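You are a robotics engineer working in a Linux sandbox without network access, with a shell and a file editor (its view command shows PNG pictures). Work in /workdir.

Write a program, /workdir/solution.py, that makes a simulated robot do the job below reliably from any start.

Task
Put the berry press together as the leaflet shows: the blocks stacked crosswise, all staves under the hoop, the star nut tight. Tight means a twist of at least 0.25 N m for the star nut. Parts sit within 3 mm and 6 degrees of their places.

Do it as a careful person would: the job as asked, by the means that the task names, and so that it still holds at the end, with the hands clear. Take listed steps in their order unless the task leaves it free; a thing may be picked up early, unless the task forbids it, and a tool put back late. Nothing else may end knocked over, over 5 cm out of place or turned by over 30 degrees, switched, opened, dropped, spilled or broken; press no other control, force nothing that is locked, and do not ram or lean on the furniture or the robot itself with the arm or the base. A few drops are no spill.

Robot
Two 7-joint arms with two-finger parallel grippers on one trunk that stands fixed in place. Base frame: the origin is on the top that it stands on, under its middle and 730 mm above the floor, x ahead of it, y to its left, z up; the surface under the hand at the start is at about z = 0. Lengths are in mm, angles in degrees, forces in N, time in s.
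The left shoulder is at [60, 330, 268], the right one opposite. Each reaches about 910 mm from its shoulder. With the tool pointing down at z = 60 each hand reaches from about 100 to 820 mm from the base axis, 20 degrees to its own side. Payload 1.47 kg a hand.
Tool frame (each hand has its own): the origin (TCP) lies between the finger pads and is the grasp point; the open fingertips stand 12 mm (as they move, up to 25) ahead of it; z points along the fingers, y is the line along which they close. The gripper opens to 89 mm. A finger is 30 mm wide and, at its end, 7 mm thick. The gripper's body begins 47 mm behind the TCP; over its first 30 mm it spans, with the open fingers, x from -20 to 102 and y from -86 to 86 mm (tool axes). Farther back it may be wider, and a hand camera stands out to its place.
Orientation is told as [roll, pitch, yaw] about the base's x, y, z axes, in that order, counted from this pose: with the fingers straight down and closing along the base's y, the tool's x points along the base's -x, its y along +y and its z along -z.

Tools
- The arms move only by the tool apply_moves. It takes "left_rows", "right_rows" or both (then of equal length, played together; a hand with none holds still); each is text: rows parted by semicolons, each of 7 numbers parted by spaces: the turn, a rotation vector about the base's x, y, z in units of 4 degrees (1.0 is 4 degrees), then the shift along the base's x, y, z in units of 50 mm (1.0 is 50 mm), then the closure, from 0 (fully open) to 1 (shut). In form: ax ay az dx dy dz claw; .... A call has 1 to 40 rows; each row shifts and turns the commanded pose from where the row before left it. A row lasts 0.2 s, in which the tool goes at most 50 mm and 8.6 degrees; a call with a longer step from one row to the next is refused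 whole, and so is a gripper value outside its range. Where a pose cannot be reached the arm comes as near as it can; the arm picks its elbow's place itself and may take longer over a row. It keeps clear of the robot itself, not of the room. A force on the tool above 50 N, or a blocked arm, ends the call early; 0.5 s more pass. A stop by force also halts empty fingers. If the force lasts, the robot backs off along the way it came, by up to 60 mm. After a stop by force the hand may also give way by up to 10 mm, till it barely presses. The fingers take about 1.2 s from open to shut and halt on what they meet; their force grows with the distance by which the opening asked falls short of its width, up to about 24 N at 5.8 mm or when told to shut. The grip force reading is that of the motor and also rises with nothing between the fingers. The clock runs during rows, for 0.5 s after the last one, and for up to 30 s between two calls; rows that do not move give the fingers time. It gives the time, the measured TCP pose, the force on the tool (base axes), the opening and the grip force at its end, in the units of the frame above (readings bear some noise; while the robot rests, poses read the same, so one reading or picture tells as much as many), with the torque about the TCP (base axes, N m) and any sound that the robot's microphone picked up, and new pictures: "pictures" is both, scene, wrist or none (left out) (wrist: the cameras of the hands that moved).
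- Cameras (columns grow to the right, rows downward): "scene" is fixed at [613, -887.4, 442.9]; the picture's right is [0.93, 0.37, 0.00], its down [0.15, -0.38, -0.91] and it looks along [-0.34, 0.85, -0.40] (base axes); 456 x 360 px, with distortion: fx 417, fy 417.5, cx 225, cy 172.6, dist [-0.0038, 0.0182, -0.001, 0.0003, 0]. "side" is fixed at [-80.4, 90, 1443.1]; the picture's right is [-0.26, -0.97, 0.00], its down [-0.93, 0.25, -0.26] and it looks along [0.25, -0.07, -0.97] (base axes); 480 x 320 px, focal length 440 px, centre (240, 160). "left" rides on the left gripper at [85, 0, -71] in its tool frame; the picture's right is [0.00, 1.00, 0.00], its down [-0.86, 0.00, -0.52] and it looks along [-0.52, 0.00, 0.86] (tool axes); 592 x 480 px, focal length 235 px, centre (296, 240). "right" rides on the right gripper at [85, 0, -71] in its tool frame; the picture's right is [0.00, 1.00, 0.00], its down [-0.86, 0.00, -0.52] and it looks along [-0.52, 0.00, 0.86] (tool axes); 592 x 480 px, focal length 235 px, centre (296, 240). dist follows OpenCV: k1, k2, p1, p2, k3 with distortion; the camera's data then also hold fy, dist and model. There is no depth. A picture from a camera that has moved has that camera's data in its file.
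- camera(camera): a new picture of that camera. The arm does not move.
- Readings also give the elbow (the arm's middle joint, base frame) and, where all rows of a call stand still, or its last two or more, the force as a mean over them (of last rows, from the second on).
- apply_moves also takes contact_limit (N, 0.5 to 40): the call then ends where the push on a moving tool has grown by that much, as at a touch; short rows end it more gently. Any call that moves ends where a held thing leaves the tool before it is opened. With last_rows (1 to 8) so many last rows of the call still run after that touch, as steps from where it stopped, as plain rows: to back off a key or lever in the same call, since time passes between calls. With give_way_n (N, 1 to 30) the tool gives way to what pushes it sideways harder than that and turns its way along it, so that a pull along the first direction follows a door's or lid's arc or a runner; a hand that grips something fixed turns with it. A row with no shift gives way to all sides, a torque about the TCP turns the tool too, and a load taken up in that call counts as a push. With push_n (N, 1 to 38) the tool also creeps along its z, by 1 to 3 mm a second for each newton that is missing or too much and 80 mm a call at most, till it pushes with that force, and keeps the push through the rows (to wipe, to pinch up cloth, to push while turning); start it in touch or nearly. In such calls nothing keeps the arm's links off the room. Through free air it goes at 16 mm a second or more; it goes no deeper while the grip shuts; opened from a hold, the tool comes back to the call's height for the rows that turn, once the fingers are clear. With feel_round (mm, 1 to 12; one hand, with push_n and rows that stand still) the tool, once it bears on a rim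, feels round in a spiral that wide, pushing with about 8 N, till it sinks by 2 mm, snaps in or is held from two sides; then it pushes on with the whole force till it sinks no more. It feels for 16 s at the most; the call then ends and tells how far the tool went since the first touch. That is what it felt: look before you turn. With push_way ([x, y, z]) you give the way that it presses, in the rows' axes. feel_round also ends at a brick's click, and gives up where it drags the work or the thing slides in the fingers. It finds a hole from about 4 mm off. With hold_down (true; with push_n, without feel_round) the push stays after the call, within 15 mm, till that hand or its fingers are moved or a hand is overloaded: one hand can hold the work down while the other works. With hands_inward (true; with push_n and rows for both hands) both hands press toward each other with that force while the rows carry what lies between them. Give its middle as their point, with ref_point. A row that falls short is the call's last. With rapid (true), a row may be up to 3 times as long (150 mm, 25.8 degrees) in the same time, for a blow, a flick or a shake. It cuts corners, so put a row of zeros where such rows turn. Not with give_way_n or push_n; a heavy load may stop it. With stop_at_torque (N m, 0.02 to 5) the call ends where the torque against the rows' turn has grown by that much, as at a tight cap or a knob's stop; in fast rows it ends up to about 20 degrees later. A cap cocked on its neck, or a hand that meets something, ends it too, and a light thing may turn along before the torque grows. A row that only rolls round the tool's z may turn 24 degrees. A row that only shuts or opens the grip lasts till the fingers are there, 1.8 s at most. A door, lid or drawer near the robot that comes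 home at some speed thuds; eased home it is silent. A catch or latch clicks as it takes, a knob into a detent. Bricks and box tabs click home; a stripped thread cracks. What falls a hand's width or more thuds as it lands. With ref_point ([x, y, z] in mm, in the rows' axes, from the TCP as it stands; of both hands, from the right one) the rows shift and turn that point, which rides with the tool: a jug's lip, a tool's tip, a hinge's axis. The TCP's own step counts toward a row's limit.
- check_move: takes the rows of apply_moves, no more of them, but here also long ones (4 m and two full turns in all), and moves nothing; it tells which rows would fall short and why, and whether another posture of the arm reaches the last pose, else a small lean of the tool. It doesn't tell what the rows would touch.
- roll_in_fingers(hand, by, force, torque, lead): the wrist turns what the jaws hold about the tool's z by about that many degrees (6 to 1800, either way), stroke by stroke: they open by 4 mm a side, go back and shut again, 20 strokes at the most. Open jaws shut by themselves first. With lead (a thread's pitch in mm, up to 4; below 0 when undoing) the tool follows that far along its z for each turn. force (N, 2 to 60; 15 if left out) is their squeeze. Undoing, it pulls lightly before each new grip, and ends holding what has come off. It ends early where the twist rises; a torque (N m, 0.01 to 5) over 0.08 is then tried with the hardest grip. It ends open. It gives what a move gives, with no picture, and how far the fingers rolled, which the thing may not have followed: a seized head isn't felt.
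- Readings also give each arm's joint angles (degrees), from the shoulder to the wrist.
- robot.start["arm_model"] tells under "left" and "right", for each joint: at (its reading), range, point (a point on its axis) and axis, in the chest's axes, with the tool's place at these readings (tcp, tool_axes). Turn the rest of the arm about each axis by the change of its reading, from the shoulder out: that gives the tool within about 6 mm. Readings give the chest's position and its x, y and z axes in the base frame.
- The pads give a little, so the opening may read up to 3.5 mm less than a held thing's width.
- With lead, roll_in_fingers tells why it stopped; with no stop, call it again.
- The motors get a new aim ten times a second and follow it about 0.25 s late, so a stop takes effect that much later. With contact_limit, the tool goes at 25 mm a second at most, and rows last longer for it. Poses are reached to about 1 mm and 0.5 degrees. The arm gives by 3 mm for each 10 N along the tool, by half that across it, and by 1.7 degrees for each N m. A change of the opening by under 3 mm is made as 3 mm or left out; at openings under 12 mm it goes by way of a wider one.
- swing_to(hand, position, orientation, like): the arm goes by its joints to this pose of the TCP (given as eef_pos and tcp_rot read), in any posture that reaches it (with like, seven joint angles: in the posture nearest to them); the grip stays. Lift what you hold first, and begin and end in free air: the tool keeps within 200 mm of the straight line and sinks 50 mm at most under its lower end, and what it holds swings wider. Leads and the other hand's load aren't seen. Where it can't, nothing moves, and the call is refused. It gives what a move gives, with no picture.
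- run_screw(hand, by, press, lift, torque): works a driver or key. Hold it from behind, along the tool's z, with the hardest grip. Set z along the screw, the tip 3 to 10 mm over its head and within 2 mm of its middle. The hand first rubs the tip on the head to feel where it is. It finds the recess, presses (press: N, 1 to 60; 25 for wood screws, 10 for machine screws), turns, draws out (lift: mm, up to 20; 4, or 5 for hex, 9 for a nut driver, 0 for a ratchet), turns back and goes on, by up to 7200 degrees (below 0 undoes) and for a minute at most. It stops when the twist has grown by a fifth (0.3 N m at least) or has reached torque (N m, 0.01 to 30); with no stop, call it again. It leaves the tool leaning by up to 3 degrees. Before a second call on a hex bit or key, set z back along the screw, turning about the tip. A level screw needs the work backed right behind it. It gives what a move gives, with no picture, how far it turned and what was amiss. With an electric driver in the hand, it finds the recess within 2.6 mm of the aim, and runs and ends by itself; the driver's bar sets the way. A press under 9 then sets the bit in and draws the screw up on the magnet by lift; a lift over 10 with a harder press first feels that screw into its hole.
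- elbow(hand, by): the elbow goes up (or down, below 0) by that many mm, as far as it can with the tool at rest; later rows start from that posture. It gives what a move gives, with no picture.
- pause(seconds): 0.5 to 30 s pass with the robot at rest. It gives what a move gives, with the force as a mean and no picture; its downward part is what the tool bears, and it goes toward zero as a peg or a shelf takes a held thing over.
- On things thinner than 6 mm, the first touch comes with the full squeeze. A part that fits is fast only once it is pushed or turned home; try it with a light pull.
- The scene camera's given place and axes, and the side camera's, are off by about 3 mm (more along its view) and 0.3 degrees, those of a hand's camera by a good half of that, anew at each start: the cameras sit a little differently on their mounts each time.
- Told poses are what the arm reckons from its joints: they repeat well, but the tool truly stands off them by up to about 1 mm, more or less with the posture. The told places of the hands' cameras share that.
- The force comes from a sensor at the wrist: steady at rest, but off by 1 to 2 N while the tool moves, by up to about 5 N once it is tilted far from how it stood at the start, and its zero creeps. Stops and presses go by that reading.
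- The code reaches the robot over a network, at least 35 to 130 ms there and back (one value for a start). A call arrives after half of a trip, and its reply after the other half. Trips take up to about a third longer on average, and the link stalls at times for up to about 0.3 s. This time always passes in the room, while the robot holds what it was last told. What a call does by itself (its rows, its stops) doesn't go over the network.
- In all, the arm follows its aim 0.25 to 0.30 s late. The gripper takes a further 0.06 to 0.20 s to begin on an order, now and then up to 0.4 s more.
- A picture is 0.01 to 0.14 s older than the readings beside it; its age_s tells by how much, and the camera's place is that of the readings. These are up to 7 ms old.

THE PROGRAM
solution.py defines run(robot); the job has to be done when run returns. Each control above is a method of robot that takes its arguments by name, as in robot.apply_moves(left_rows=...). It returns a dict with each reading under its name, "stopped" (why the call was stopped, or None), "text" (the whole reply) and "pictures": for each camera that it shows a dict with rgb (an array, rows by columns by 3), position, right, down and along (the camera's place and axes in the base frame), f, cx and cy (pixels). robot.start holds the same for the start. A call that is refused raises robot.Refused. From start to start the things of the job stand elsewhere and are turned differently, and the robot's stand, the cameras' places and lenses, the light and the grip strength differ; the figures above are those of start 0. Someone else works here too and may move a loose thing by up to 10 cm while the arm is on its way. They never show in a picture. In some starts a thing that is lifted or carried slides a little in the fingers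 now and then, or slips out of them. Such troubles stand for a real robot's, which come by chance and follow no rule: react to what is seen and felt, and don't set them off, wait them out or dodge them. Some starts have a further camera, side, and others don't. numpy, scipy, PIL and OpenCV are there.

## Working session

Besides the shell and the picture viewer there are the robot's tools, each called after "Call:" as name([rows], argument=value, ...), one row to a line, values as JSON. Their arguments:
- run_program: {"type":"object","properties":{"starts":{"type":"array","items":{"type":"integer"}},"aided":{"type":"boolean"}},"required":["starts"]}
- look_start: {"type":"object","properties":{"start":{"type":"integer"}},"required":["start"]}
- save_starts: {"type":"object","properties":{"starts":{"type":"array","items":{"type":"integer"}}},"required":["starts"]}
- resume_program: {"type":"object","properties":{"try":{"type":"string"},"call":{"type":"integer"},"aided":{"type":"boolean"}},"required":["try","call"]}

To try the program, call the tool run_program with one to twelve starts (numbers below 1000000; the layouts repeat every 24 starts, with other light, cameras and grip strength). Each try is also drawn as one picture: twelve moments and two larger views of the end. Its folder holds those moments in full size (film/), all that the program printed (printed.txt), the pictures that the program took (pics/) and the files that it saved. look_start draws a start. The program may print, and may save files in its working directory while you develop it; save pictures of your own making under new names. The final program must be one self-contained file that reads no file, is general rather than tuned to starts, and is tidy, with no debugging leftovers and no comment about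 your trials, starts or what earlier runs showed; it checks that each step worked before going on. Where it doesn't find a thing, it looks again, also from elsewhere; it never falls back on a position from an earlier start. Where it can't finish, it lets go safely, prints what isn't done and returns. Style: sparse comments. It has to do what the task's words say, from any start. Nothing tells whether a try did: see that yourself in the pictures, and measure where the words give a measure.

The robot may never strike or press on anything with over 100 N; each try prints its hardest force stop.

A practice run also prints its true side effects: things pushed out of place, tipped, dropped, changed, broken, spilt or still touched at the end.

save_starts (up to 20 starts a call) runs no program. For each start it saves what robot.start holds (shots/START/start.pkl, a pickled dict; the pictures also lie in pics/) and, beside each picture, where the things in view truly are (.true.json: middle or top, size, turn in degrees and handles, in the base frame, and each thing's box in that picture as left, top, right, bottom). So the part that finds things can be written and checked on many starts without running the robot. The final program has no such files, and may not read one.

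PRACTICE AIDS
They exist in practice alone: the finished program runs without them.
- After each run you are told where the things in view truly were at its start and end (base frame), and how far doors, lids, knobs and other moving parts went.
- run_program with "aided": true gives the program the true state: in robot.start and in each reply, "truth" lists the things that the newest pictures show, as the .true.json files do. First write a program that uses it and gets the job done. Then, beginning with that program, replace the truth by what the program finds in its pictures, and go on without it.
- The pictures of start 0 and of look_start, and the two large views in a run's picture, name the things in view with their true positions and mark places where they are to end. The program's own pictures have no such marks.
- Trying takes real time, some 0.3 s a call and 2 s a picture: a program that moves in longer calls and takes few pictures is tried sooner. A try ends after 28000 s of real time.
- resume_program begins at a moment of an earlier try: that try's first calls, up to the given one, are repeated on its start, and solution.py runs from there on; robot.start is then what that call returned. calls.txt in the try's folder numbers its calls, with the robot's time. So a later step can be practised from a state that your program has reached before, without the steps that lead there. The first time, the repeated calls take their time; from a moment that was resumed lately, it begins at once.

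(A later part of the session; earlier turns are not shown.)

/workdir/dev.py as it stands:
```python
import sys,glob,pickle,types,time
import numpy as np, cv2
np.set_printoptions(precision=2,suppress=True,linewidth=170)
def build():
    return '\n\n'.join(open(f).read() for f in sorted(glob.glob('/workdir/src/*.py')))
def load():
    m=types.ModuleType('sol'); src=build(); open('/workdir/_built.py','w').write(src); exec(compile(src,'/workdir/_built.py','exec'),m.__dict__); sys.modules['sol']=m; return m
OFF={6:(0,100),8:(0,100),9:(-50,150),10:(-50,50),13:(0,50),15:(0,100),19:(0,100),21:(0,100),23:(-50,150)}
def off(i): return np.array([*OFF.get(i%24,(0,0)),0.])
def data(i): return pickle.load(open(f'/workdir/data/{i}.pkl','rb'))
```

```bash
cd /workdir && ls && wc -l src/*.py && cat solution.py && cat harness.py
```

```text
__pycache__
_built.py
brief
bundle.npy
crop.py
data
dev.py
ed.py
fallback_1.py.txt
harness.py
kin0.py
lg
lib0.py
m1.py
m2.py
m3.py
m4.py
m5.py
meas.py
mont.py
offs.pkl
par.sh
pics
rl.py
runs
shots
showv.py
solution.py
src
start0
t1.py
t2.py
t_audit.py
t_col.py
t_false.py
t_find.py
t_gap.py
t_load.py
t_nut.py
t_plan.py
t_probe.py
t_real.py
t_refine.py
t_single.py
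t_slips.py
t_survey.py
t_tmp.py
t_top.py
t_trace.py
truth.py
v
vt.py
xp.py
   109 src/a_base.py
   194 src/b_arm.py
   206 src/c_shapes.py
   291 src/d_vision.py
   244 src/e_search.py
   443 src/f_plan.py
   105 src/g_scene.py
    74 src/h_pilot.py
   273 src/i_watch.py
   316 src/j_job.py
  2255 total
exec(open('/workdir/harness.py').read())
ST['limit']=12; ST['back']=4; ST['noroll']=True
def plan(r):
    return {int(r.integers(10,18)):r.uniform(0,.6),18:r.uniform(0,.7),19:r.uniform(0,.8)}
inject(plan)
def run(robot): main(robot)
import os
os.environ.setdefault('OMP_NUM_THREADS','1')
import sys; sys.path.insert(0,'/workdir')
import dev,pickle,cv2,time,traceback,functools,numpy as np
cv2.setNumThreads(1)
S=dev.load(); globals().update({k:v for k,v in S.__dict__.items() if not k.startswith('__')})
open('built.py','w').write(dev.build())
LOG=open('log.txt','w'); T0=time.time(); ST=dict(n=0,t=0,truth={},pic=0,rt=0,job=None,view=None)
os.makedirs('ov',exist_ok=True)
def log(*a): print('%4d %5.0f %4.0f'%(ST['n'],ST['t'],time.time()-T0),*a,file=LOG,flush=True)
NAME={'round strainer':STRAINER,'half pressing plate':PLATE,'press block':BLOCK,'red thrust disc':DISC,'basket stave':STAVE}
def f1(v): return '('+' '.join('%.1f'%x for x in np.ravel(v))+')'
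def desc(t):
    R=t.pose.R; return '%s %s y%.1f t%.1f sc%.2f%s'%(t.shape.name,f1(t.middle),heading(R[:,0]),angle(R[:,2],EZ),t.score,'L' if t.level else '')
def err(t):
    L=[k for k in ST['truth'] if NAME.get(k['name']) is t.shape]
    if not L: return ''
    k=min(L,key=lambda k:norm(np.array(k['centre'])-t.middle)); e=t.middle-k['centre']
    if norm(e)>25: return ''
    return 'ERR%s true y%s t%s'%(f1(e),k['yaw'],k['tilt'])
class Proxy:
    def __init__(s,r): s.r=r; s.start=r.start; s.Refused=r.Refused
    def __getattr__(s,name):
        f=getattr(s.r,name)
        def call(**k):
            t=time.time(); ST['n']+=1
            try: r=f(**k)
            except s.r.Refused as e:
                log('   REFUSED',name,str(e)[:200]); raise
            ST['rt']+=time.time()-t; ST['t']=r.get('time',ST['t'])
            if name=='camera': ST['truth']=r.get('truth',[])
            hand=k.get('hand') or k.get('camera') or ('left' if 'left_rows' in k else 'right')
            if name=='check_move':
                if 'every row is in reach' not in r['text']: log('   CHECK',r['text'][:300])
            elif name!='camera':
                log('      .',name[:5],hand[0],f1(r[hand+'_eef_pos']),f1(r[hand+'_tcp_rot']),'F',f1(r[hand+'_wrist_force']),'op',r[hand+'_opening'],'j7 %.0f'%r[hand+'_joint angles'][6],(r.get('stopped') or '').replace('the force on the tool changed by as much as was asked','TOUCH').split('; the commanded')[0][:160])
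                snd=[v for kk,v in r.items() if 'sound' in kk or 'heard' in kk]
                if snd: log('   SOUND',snd)
            return r
        return call
COL={'stave':(0,255,0),'block':(255,255,0),'base':(0,255,255)}
def overlay(view,tag,things=None):
    allt=ST['job'].scene.things; s=2
    im=cv2.resize(view.rgb[...,::-1],None,fx=s,fy=s,interpolation=cv2.INTER_CUBIC)
    for t in things or allt:
        if not len(t.shape.points): continue
        m=Match(t,[view],allt)
        for u,v in view.project(t.pose(t.shape.points[m.index])):
            cv2.circle(im,(int(((u+.5)*s-.5)*16),int(((v+.5)*s-.5)*16)),16,COL.get(t.shape.name,(255,0,255)),-1,cv2.LINE_AA,4)
    cv2.imwrite('ov/%04d_%s.jpg'%(view.n,tag),im,[1,88])
def dump(tag):
    J=ST['job']
    d=dict(things=[(t.shape.name,t.pose.t,t.pose.R,t.score,t.level,t.moves,[(i,j) for i,st in enumerate(STAGES) for j,q in enumerate(st.seats) if q is t.seat]) for t in J.scene.things],
        arms=[dict(error=a.mount.error.copy(),white=a.mount.white,claw=a.claw,aim=(a.aim.t,a.aim.R),load=J.scene.things.index(a.load) if a.load in J.scene.things else None,hold=a.hold and (a.hold.t,a.hold.R),width=a.width) for a in J.arms],start={k:v for k,v in J.robot.start.items() if k!='pictures'})
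    pickle.dump(d,open('ov/%04d_%s.state'%(ST['n'],tag),'wb'))
def wrap(cls,name,before=None,after=None):
    raw=cls.__dict__[name]; static=isinstance(raw,staticmethod); f=raw.__func__ if static else raw
    def g(*a,**k):
        c=before(*a,**k) if before else None
        try: r=f(*a,**k)
        except Trouble as e:
            if after: after(c,e,*a,**k)
            raise
        if after: after(c,r,*a,**k)
        return r
    setattr(cls,name,staticmethod(g) if static else g)
def a_look(c,v,arm):
    v.n=ST['n']; ST['view']=v
    pickle.dump(dict(jpg=cv2.imencode('.png',v.rgb)[1],told=(v.told.t,v.told.R),f=v.f,centre=v.centre,tool=(v.tool.t,v.tool.R),opening=arm.opening,hand=arm.name,error=arm.mount.error.copy(),white=arm.mount.white,truth=ST['truth'],hold=arm.load and (arm.load.shape.name,arm.hold.t,arm.hold.R,arm.taken.hand.R),things=[(t.shape.name,t.pose.t,t.pose.R,t.level,bool(t.seat)) for t in ST['job'].scene.things]),open('ov/%04d.view'%v.n,'wb'))
wrap(Arm,'look',after=a_look)
def a_survey(c,r,w,*a,**k):
    log('SURVEY',r or '',[f1(a.mount.error*[1,1,1,10,10,10]) for a in w.arms],'missing',[(s.name,w.scene.missing(s)) for s in (RACK,BOARD,*PARTS) if w.scene.missing(s)])
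    for t in w.scene.things[1:]:
        if t not in c: log('    ',desc(t),err(t))
wrap(Watch,'survey',lambda w:[],a_survey)
wrap(Watch,'find_missing',lambda w,*a,**k:(log('FIND',a[1:],ROUNDS.index(a[0][0])),list(w.scene.things))[1],a_survey)
def a_gone(c,r,w,things,views,*a):
    if r: log('  GONE',[desc(t) for t in r]); overlay(views[-1],'gone')
wrap(Watch,'gone',after=a_gone)
def a_refine(c,r,w,t,views):
    log('   refine',desc(t),'moved',f1(t.pose.t-c.t),'%.1f'%c.gap(t.pose)[1],err(t),r or ''); overlay(views[-1],'refine',[t])
wrap(Watch,'refine',lambda w,t,v:t.pose,a_refine)
wrap(Watch,'review',lambda w,t,v:t.pose,a_refine)
wrap(Watch,'audit',lambda w,v:log('AUDIT',len(v)),lambda c,r,w,v:[log('    ',desc(t),'seat' if t.seat else 'LOOSE',err(t),r or '') for t in w.scene.parts if norm((t.middle-w.scene.press.pose.t)[:2])<110 and not t.seat])
def a_press(c,r,w,views): log('   press moved',f1(w.scene.press.pose.t-c.t),'%.2f'%c.gap(w.scene.press.pose)[1],r if isinstance(r,Exception) else f1(np.r_[r.t,rotvec(r.R)]))
wrap(Watch,'refine_press',lambda w,v:w.scene.press.pose,a_press)
def a_load(c,r,w,arm,view):
    d=arm.hold@c.inv(); t=arm.load
    log('   load',desc(t),'in hand',f1(arm.hold(t.shape.middle)-c(t.shape.middle)),f1(rotvec(d.R)),err(t)); overlay(view,'load',[t,w.scene.press])
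wrap(Watch,'follow_load',lambda w,arm,v:arm.hold,a_load)
def a_plan(c,m,j,st):
    if isinstance(m,Exception): return log('PLAN failed',st.name,m)
    if isinstance(m,Drag): return log('PLAN drag %.1fs'%(time.time()-c),desc(m.thing),m.arm.name,f1(m.goal.t),'gap %.1f'%m.pick.gap)
    if isinstance(m,Shove): return log('PLAN shove ASIDE %.1fs'%(time.time()-c),desc(m.thing),m.arm.name,f1(m.by),'gap %.1f'%m.pick.gap)
    log('PLAN',st.name,'%.1fs'%(time.time()-c),desc(m.thing),m.arm.name,'final' if isinstance(m.put.pose,Goal) else 'ASIDE','to',f1(m.put.pose.t),'gap %.1f %.1f'%(m.pick.gap,m.put.gap),'cost %.1f %.1f %.1f'%(m.pick.cost,m.pick.grasp.cost,m.put.cost),'w',m.pick.grasp.width,'op',m.pick.opening,m.put.opening,'tilt %d %d'%(angle(m.pick.hand.R[:,2],-EZ),angle(m.put.hand.R[:,2],-EZ)))
wrap(Job,'plan',lambda j,st:(dump('plan'),time.time())[1],a_plan)
def a_lower(c,r,j,arm,target,stage): log('  LOWER',r or '','calls',ST['n']-c[0],'height %.1f'%(arm.load.pose.t[2]-target.t[2]),'side',f1((arm.aim.t-c[1])[:2]))
wrap(Job,'lower',lambda j,arm,*a:(ST['n'],arm.aim.t),a_lower)
def a_check(c,r,j,arm,t,seat):
    log('  CHECK',desc(t),'seated' if t.seat else 'NOT SEATED' if seat else 'aside',f1(misfit(t,j.scene.press.pose@seat)) if seat else '',err(t),r or '')
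wrap(Job,'check',after=a_check)
class Abort(Exception): pass
def b_step(j,st):
    n=sum(bool(t.seat) for t in j.scene.parts); ST['best']=max(ST.get('best',0),n); ST.setdefault('cnt',collections.Counter())[n]+=1
    if n<ST['best']-ST.get('back',2) or ST['cnt'][n]>ST.get('limit',9) or n>=ST.get('upto',99): raise Abort('%d seated, best %d'%(n,ST['best']))
wrap(Job,'step',b_step,lambda c,r,*a:r and log('TROUBLE',r))
wrap(Job,'recover',after=lambda c,r,*a:r and log('TROUBLE in recover',r))
wrap(Planner,'put_down',lambda p,arm,goals:log('  REPLAN put',len(goals)))
def b_roll(*a,**k):
    if ST.get('noroll'): raise Abort('nut engaged')
wrap(Arm,'roll',b_roll)
wrap(Job,'feel_top',after=lambda c,r,*a:log('  NUT TOP',r))
AIM=open('aim.txt','w')
wrap(Arm,'move',after=lambda c,r,a,*p,**k:print(ST['n'],a.name,int(r is True),int('contact_limit' in k),int(bool(a.load)),*np.round(np.r_[a.aim.t,a.pose.t-a.aim.t,rotvec(a.pose.R@a.aim.R.T)],2),file=AIM,flush=True))
wrap(Job,'trim',lambda j,arm,t:(ST['n'],arm.load.pose.t-t.t),lambda c,r,j,arm,t:log('  TRIM',ST['n']-c[0],f1(c[1]),f1(arm.load.pose.t-t.t)))
init=Job.__init__
def init2(s,r): init(s,r); ST['job']=s
Job.__init__=init2
SH={s.name:s for s in (STAND,PRESS,UNDERLAY,RACK,BOARD,HOOP,STRAINER,DISC,PLATE,NUT,BLOCK,STAVE)}
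def restore(J,d):
    J.scene.things[:]=[]
    for n,t,R,sc,lv,mv,seat in d['things']:
        k=Thing(SH[n],Pose(t,Rotation.from_matrix(R).as_matrix()),sc); k.level,k.moves=lv,mv; k.seat=STAGES[seat[0][0]].seats[seat[0][1]] if seat else None; J.scene.things.append(k)
    J.scene.shift_press(J.scene.press.pose)
    for k in J.scene.things:
        if k.seat and 'snap' in ST: k.pose=J.scene.press.pose@k.seat
    for a,e in zip(J.arms,d['arms']):
        a.mount.error,a.mount.white,a.claw,a.aim,a.width=e['error'],e['white'],e['claw'],Pose(*e['aim']),e['width']
        a.aim=a.pose if max(a.aim.gap(a.pose))>3 else a.aim
        if e['load'] is not None: a.load,a.hold=J.scene.things[e['load']],Pose(*e['hold'])
def main(robot,state=None):
    robot=Proxy(robot)
    if state:
        d=pickle.load(open(state,'rb')); robot.start={**d['start'],**robot.start}; ST['n']=int(os.path.basename(state)[:4])
        Watch.survey=lambda w:restore(ST['job'],d)
    try: S.run(robot)
    except Abort as e:
        log('ABORT',e); print('ABORT',e)
    except Exception:
        log('CRASH',traceback.format_exc()); print('CRASH')
    log('END','undone',[s.name for s in ST['job'].scene.undone()],'robot time %.0f'%ST['rt'])
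def inject(plan,seed=0):
    """plan: {seated count: share of the descent}: the load is let go over the press"""
    import re
    rng=np.random.default_rng(seed+int(re.search(r'start(\d+)',os.getcwd()).group(1)))
    plan=dict(plan(rng)); log('INJECT plan',plan); old=Job.line_up
    def line_up(j,arm,way,stage):
        n=sum(bool(t.seat) for t in j.scene.parts)
        if stage is not ASIDE and n in plan:
            share=plan.pop(n); thing=arm.load
            hover=way.hand.shifted(EZ*(stage.hover-stage.drop))
            arm.move(arm.aim.toward(hover,share),contact_limit=8)
            log('INJECT drop',thing.shape.name,'share %.2f'%share,f1(thing.middle))
            arm.grip(min(89,arm.opening+4)); arm.move(rest=3); arm.grip(0)
            if arm.empty:
                j.doubts.append([thing,j.scene.press]); raise Trouble('injected drop')
        return old(j,arm,way,stage)
    Job.line_up=line_up
```

```bash
cd /workdir && cat src/i_watch.py src/g_scene.py
```

```text
# ---------------------------------------------------------------- keeping watch

def station(x, y, pitch, yaw=0.0):
    R = hand_down(yaw, pitch)
    return Pose(vec(x, y, 330) - R @ CAMERA, R)


def stations(rows, ys, yaw):
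    """A round of places to look from, there and back along the rows, on either side."""
    return [station(x, side * y, pitch, side * yaw) for side in (1, -1)
            for k, (x, pitch) in enumerate(rows) for y in ys[::(-1) ** k]]


ROUNDS = [stations(((240, 35), (400, 12), (520, 25)), (410, 270, 130), 0),
          stations(((200, 40), (330, 30), (480, 15)), (480, 340, 200, 50), -30),
          stations(((280, 50), (420, -10)), (450, 300, 150, 20), 35)]
CALIBRATING_SIGHTS = (330, 0, 20), (230, 5, 30), (240, 35, -50), (230, 20, -110), (230, 10, 110), (320, 20, -60)
CHECKING_SIGHTS = (235, 25, -10), (235, 25, -90), (235, 25, -170), (235, -25, -90), (225, 0, -90)
TABLE = vec(-90, -600), vec(800, 600)
PRESS_FLOORS = 32, 43, 55, 81, 105
CONVINCING_IN_PRESS = {STRAINER: 0.6, PLATE: 0.5, BLOCK: 0.42, STAVE: 0.45, NUT: 0.38}

SLID = vec(4, 4, 0.15, 0.01, 0.01, 4)
NUDGED = vec(2, 2, 0.4, 0.6, 0.6, 2)
STANDING = vec(3, 3, 0.6, 0.2, 0.2, 0.6)
LOOSE = vec(3, 3, 3, 4, 4, 4)
HELD = vec(0.6, 0.4, 0.5, 0.15, 0.2, 0.7)
SUNK = vec(0.6, 0.4, 2, 0.15, 0.3, 0.7)
TURNED = vec(1.2, 0.4, 2, 0.15, 2, 0.7)


def there(thing, doubt=1.0):
    return thing.score > doubt * (0.21 if thing.shape is NUT else 0.32)


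class Watch:
    """Finds the things and keeps the scene up to date."""

    def __init__(self, arms, scene, pilot):
        self.arms, self.scene, self.pilot = arms, scene, pilot
        self.reported = set()

    def others(self, thing):
        return [other for other in self.scene.things if other is not thing]

    def tour(self, poses, arm=None):
        """Views from these poses, or from higher up where there is no room."""
        views = []
        for pose in poses:
            looker = arm or self.arms[int(pose.t[1] < 0)]
            points = self.pilot.planner.space(looker).points
            lifted = (pose.shifted(lift * EZ) for lift in (0, 30, 60, 90))
            pose = next((pose for pose in lifted if hand_gap(points, pose, FULL_OPENING) > 20), None)
            if pose and self.pilot.visit(looker, raised(pose)):
                if looker.opening < FULL_OPENING - 5:
                    looker.grip(FULL_OPENING)
                if pose.t[2] < looker.aim.t[2] - 3:
                    looker.move(pose, contact_limit=8)
                views.append(looker.look())
        return views

    def round_press(self, arm, sights, height):
        """Views of the press, each from a distance, a slant and a bearing."""
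        poses = []
        for distance, slant, bearing in sights:
            R = hand_down(bearing * arm.side, 23 - slant)
            eye = self.scene.press.pose(height * EZ) - distance * turn(EZ, bearing * arm.side) @ turn(EY, -slant) @ -EZ
            poses.append(Pose(eye - R @ CAMERA, R))
        return self.tour(poses, arm)

    def press_views(self, arm=None):
        arm = arm or self.arms[int(self.scene.press.pose.t[1] < 0)]
        return self.round_press(arm, CHECKING_SIGHTS, 85)

    def survey(self):
        """Finds the press, calibrates the cameras on it, and finds the tall leaflet before going near it."""
        scene, views = self.scene, []
        outer = [pose for pose in ROUNDS[0] if pose(CAMERA)[0] > 450]
        for poses in ROUNDS:
            views += self.tour([pose for pose in poses if pose(CAMERA)[0] < 450])
            scene.things += self.find_press(Search(views, TABLE))
            if not scene.missing(PRESS):
                break
        else:
            raise Trouble('the press was not found')
        close = [view for arm in self.arms[::-1] for view in self.round_press(arm, CALIBRATING_SIGHTS, RING_TOP)]
        calibrate([scene.press], views + close, [], [LEVEL])
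        self.search(Search(views, TABLE), [BOARD])
        for poses in [outer] + ROUNDS[1:]:
            views += self.tour(poses)
            self.search(Search(views, TABLE), [UNDERLAY])
            if not scene.missing(UNDERLAY):
                break
        else:
            raise Trouble('the mat was not found')
        for board in scene.all(BOARD):
            fit(board, views, spans=(12, 10, 8, 6, 4, 3, 2, 2))
        balance(views, scene.mat)
        found = self.search(self.over_table(views))
        things = [thing for thing in scene.things if thing.shape is not STAND]
        scene.shift_press(scene.press.pose)
        scene.mat.pose.t[2] = 0
        calibrate(things, views + close, scene.things, [SLIDING if t.shape in (PRESS, UNDERLAY) else ANY for t in things])
        for thing in found:
            self.settle(thing, views)
        if not self.complete():
            self.find_missing(ROUNDS[1:], views=views)

    def find_press(self, search):
        """The press, turned so that its spout matches too."""
        found = search.find(PRESS, 1, self.scene.all(STAND))
        rivals = [Thing(PRESS, press.pose @ spin) for press in found for spin in spins(36)]
        for rival in rivals:
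            fit(rival, search.views, (), LEVEL, (4, 3, 2))
        return sorted(rivals, key=lambda rival: rival.score)[-1:]

    def complete(self):
        return not any(self.scene.missing(shape) for shape in (RACK, BOARD, *PARTS))

    def over_table(self, views):
        middle = self.scene.mat.pose.t[:2]
        return Search(views, (middle - (400, 480), middle + (345, 480)))

    def search(self, search, shapes=(RACK, BOARD, *PARTS), hints=()):
        """Adds the missing things that the search turns up."""
        scene, count = self.scene, len(self.scene.things)
        for shape in shapes:
            if scene.missing(shape) and len(search.views) > 2:
                scene.things += search.find(shape, scene.missing(shape), scene.things, hints)
        return scene.things[count:]

    def settle(self, thing, views):
        """Refines the pose, and lays the thing level if it looks so."""
        others = self.others(thing)
        fit(thing, views, others, LOOSE, (3, 2, 2))
        if thing.shape is BLOCK:
            polish(thing, views, others)
        sunk = (self.scene.ground(thing.skin, 4) - thing.skin[:, 2]).max()
        if sunk > 0.5:
            thing.pose = thing.pose.shifted(EZ * (sunk - 0.5))
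            fit(thing, views, others, SLID, (3, 2, 2))
        righting = lying(thing.pose.R) @ thing.pose.R.T
        thing.level = False
        if norm(rotvec(righting)) < 6:
            rival = Thing(thing.shape, thing.pose.turned(righting, thing.middle))
            drop = rival.skin[:, 2].min() - self.scene.ground(rival.skin).max()
            rival.pose = rival.pose.shifted(-EZ * drop * (abs(drop) < 4))
            fit(rival, views, others, SLID, (3, 2, 2))
            if rival.score > thing.score - (0.1 if thing.shape is NUT else 0.025):
                thing.pose, thing.score, thing.level = rival.pose, rival.score, True

    def gone(self, things, views, doubt=1.0):
        """Those of the things that these views should show, and don't."""
        gone = []
        for thing in things:
            near = [view for view in views if norm(view.pose.t - thing.middle) < 400]
            if near and not thing.seat and thing.shape not in (STAND, UNDERLAY, BOARD):
                probe = Thing(thing.shape, thing.pose)
                match = fit(probe, near, self.others(thing), NUDGED, (3, 2, 2))
                if match.coverage > 0.3 and not there(probe, doubt):
                    gone.append(thing)
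        return gone

    def confirm(self, arm, view):
        """Makes sure that nothing under the hand has been moved."""
        if arm.load:
            view.mask(arm.load.skin)
        near = [thing for thing in self.scene.parts if thing is not arm.load and (thing, thing.moves) not in self.reported
                and norm((thing.middle - arm.pose.t)[:2]) < 200]
        gone = self.gone(near, [view], 0.7)
        if gone:
            self.reported.update((thing, thing.moves) for thing in gone)
            raise Lost(gone)

    def refine(self, thing, views):
        """Refines the pose, also from a little nearer and farther, which looks much the same."""
        others, sideways = self.others(thing), np.cross(views[-1].tool.R[:, 1], EZ)
        matches = [fit(Thing(thing.shape, thing.pose.shifted(by * sideways)), views, others, SLID if thing.level else NUDGED, (6, 5, 4, 3, 2, 2))
                   for by in (0, -7, 7)]
        best = max(matches, key=lambda match: max(0.45, match.thing.score + 0.05) if match is matches[0] else match.thing.score)
        thing.score = best.thing.score
        if there(thing):
            thing.pose = best.thing.pose
        elif best.coverage > 0.15:
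            raise Lost([thing])

    def review(self, thing, views):
        """Refines the pose, also if the thing has tilted; false if it is not there."""
        others, rival = self.others(thing), Thing(thing.shape, thing.pose)
        fit(thing, views, others, SLID if thing.level else NUDGED, (5, 4, 3, 2, 2))
        fit(rival, views, others, ANY, (8, 8, 6, 4, 3, 2, 2))
        if rival.score > max(thing.score + 0.12, 0.45) and max(misfit(rival, thing.pose)) > 3.5:
            thing.pose, thing.score, thing.level = rival.pose, rival.score, False
        return there(thing, 0.8)

    def refine_press(self, views):
        """The pose of the press as these views show it."""
        press = self.scene.press
        probe = Thing(PRESS, press.pose)
        fit(probe, views, self.others(press), STANDING, (5, 4, 3, 2, 2))
        if not there(probe):
            raise Lost([press])
        self.scene.shift_press(probe.pose)
        return probe.pose

    def follow_load(self, arm, view):
        """Finds how the load sits in the fingers, also after it has slid or turned between the pads."""
        thing, tool = arm.load, view.tool
        others, start, closing = self.others(thing), thing.pose, tool.R[:, 1]
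        pads = tool(EZ * (reach(arm.opening) - 10))

        def held(pose, spread, spans):
            match = fit(Thing(thing.shape, pose), [view], others, spread, spans, tool.R)
            return match.thing, match.score_across(closing) + match.thing.score if len(match.index) >= 10 else np.nan

        best, firm = held(start, HELD, (6, 5, 4, 3, 2, 2))
        if firm < 0.9:
            downs, worth = (-EZ, -tool.R @ arm.taken.hand.R[2]), 0
            tilts = range(-52, 53, 4) if norm(np.cross(thing.middle - pads, EZ)) > 4 else range(-6, 7, 3)
            for down, depth, tilt in itertools.product(downs[:1 + (angle(*downs) > 8)], range(0, 21, 3), tilts):
                pose = start.turned(turn(closing, tilt), pads).shifted(depth * down)
                rival, score = held(pose, TURNED if tilt else SUNK, (5, 3, 2))
                value = score - 0.25 * bool(tilt) - 0.15 * abs(tilt) / tilts.stop
                if score > (max(0.95, 1.75 * firm) if tilt else max(0.88, firm + 0.25)) and value > worth:
                    best, worth = rival, value
        thing.pose, thing.score = best.pose, best.score
        arm.hold = tool.inv() @ thing.pose

    def audit(self, views):
        """Looks in the press for missing parts, and checks those that lie open there."""
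        scene, press = self.scene, self.refine_press(views)
        self.search_press(views, press)
        gone = [thing for thing in scene.exposed()
                if len(Match(thing, views, scene.things).index) > 60 and not self.review(thing, views)]
        if gone:
            scene.things = [thing for thing in scene.things if thing not in gone]
            self.search_press(views, press)
        scene.assign_seats(press)

    def search_press(self, views, press):
        """Adds the missing parts that lie in the press; one that may as well lie in a seat is taken to."""
        stage, middle = self.scene.undone()[0], press.t[:2]
        seated = [Thing(stage.shape, press @ seat) for seat in self.scene.open_seats(stage)]
        for thing in self.search(Search(views, (middle - 125, middle + 125), PRESS_FLOORS, CONVINCING_IN_PRESS), PARTS, seated):
            self.settle(thing, views)
        for thing, rival in itertools.product(self.scene.intruders(), seated):
            if thing.shape is rival.shape and np.less(misfit(thing, rival.pose), (8, 15)).all():
                fit(rival, views, self.others(thing), SLID)
                if rival.score > thing.score - 0.025:
                    thing.pose, thing.score, thing.level = rival.pose, rival.score, True

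    def find_missing(self, rounds, places=(), views=()):
        """Looks for what has moved or is missing, from one round of places after the other.

        Things at the given places, and in later rounds all poor matches, have to prove themselves anew.
        """
        scene, views, doubted = self.scene, list(views), []
        for k, poses in enumerate(rounds):
            views += self.tour(poses)
            gone = self.gone(scene.things, views)
            for press in self.find_press(Search(views, TABLE)) if scene.press in gone else ():
                scene.shift_press(press.pose)
            doubted += [thing for thing in scene.parts if not thing.seat and thing not in scene.intruders()
                        and (thing.score < 0.6 if k else any(norm(place - thing.middle) < 60 for place in places))]
            scene.things = [thing for thing in scene.things if thing not in gone + doubted or thing.shape is PRESS]
            for thing in self.search(self.over_table(views), hints=doubted + gone):
                self.settle(thing, views)
                thing.moves = max((old.moves for old in doubted if norm(old.middle - thing.middle) < 40), default=0)
            by_press = any(norm((place - scene.press.pose.t)[:2]) < 170 for place in places)
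            if not k and (by_press or not self.complete()):
                self.audit(self.press_views())
            if self.complete():
                return
# ---------------------------------------------------------------- the scene

class Stage:
    """One step of the leaflet, with seats in the press's frame.

    A part is lined up at hover over its seat and let go no higher than drop. A guided one has to enter something.
    """

    def __init__(self, name, shape, seats, hover, drop=2.5, guided=True):
        self.name, self.shape, self.seats = name, shape, seats
        self.hover, self.drop, self.guided = hover, drop, guided


class Goal(Pose):
    """Where a part is let go over its seat."""

    def __init__(self, pose, stage, seat):
        super().__init__(pose.t + stage.drop * EZ, pose.R)
        self.stage, self.seat = stage, seat


BLOCK_OFFSET = 21.0
STAGES = [Stage('strainer', STRAINER, [flat(0, 0, SLOT_FLOOR)], 104, 4),
          Stage('half plates', PLATE, [flat(0, 0, 31.6, yaw) for yaw in (-90, 90)], 23, 10.3),
          Stage('lower blocks', BLOCK, [flat(0, y, 60.6) for y in both_ways(BLOCK_OFFSET)], 10, guided=False),
          Stage('upper blocks', BLOCK, [flat(x, 0, 86.6, 90) for x in both_ways(BLOCK_OFFSET)], 10, guided=False),
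          Stage('thrust disc', DISC, [flat(0, 0, 99.6)], 32, 5),
          Stage('staves', STAVE, [Pose(polar(SLOT_RADIUS, a, SLOT_FLOOR + 50), turn(EZ, a + 90)) for a in range(0, 360, 36)], 21, 5),
          Stage('hoop', HOOP, [flat(0, 0, SLOT_FLOOR + 85)], 22, 5),
          Stage('star nut', NUT, [flat(0, 0, 109.6)], 22, 14.5)]
GOOD_FIT, ALLOWED_FIT = (2.2, 4.5), (3.5, 6.5)
PARTS = (HOOP, STRAINER, DISC, PLATE, BLOCK, STAVE, NUT)


class Scene:
    def __init__(self):
        self.things = [Thing(STAND, Pose())]

    def all(self, shape):
        return [thing for thing in self.things if thing.shape is shape]

    def missing(self, shape):
        return shape.count - len(self.all(shape))

    @property
    def press(self):
        return self.all(PRESS)[0]

    @property
    def mat(self):
        return self.all(UNDERLAY)[0]

    @property
    def parts(self):
        return [thing for thing in self.things if thing.shape in PARTS]

    @property
    def progress(self):
        return sum(bool(thing.seat) for thing in self.things)

    def ground(self, points, inset=0.0):
        return MAT * (np.abs(self.mat.pose.local(points)[..., :2]) < MAT_HALF - inset).all(-1)

    def open_seats(self, stage):
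        return [seat for seat in stage.seats if not any(thing.seat is seat for thing in self.things)]

    def undone(self):
        return [stage for stage in STAGES if self.open_seats(stage)]

    def goals(self, stage):
        return [Goal(self.press.pose @ seat @ spin, stage, seat) for seat in self.open_seats(stage) for spin in SPINS[stage.shape]]

    def intruders(self, but=None):
        """The parts that lie in the press, but not in a seat; the topmost first."""
        inside = [thing for thing in self.parts
                  if not thing.seat and thing is not but and norm(self.press.pose.local(thing.skin)[:, :2]).min() < 82]
        return sorted(inside, key=lambda thing: -thing.middle[2])

    def exposed(self):
        """The parts in the press that lie open to view and can have been knocked out of place."""
        k, intruders = STAGES.index(self.undone()[0]), self.intruders()
        seats = STAGES[k].seats
        if STAGES[k - 1].shape in (BLOCK, STAVE) and not any(thing.shape is HOOP for thing in intruders):
            seats = seats + STAGES[k - 1].seats
        return [thing for thing in self.parts if thing.seat in seats] + intruders

    def assign_seats(self, press):
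        """Counts an exposed part as seated if it lies in a seat, and the steps before are done."""
        former = {thing: thing.seat for thing in self.exposed()}
        for thing in former:
            thing.seat = None
        for stage in self.undone():
            for seat, thing in itertools.product(self.open_seats(stage), former):
                limits = ALLOWED_FIT if former[thing] is seat else GOOD_FIT
                if thing.shape is stage.shape and np.less(misfit(thing, press @ seat), limits).all():
                    thing.seat = seat
            if self.open_seats(stage):
                return

    def shift_press(self, pose):
        pose = flat(*pose.t[:2], MAT, heading(pose.R[:, 0]))
        change, self.press.pose = pose @ self.press.pose.inv(), pose
        for thing in self.things:
            if thing.seat:
                thing.pose = change @ thing.pose
```

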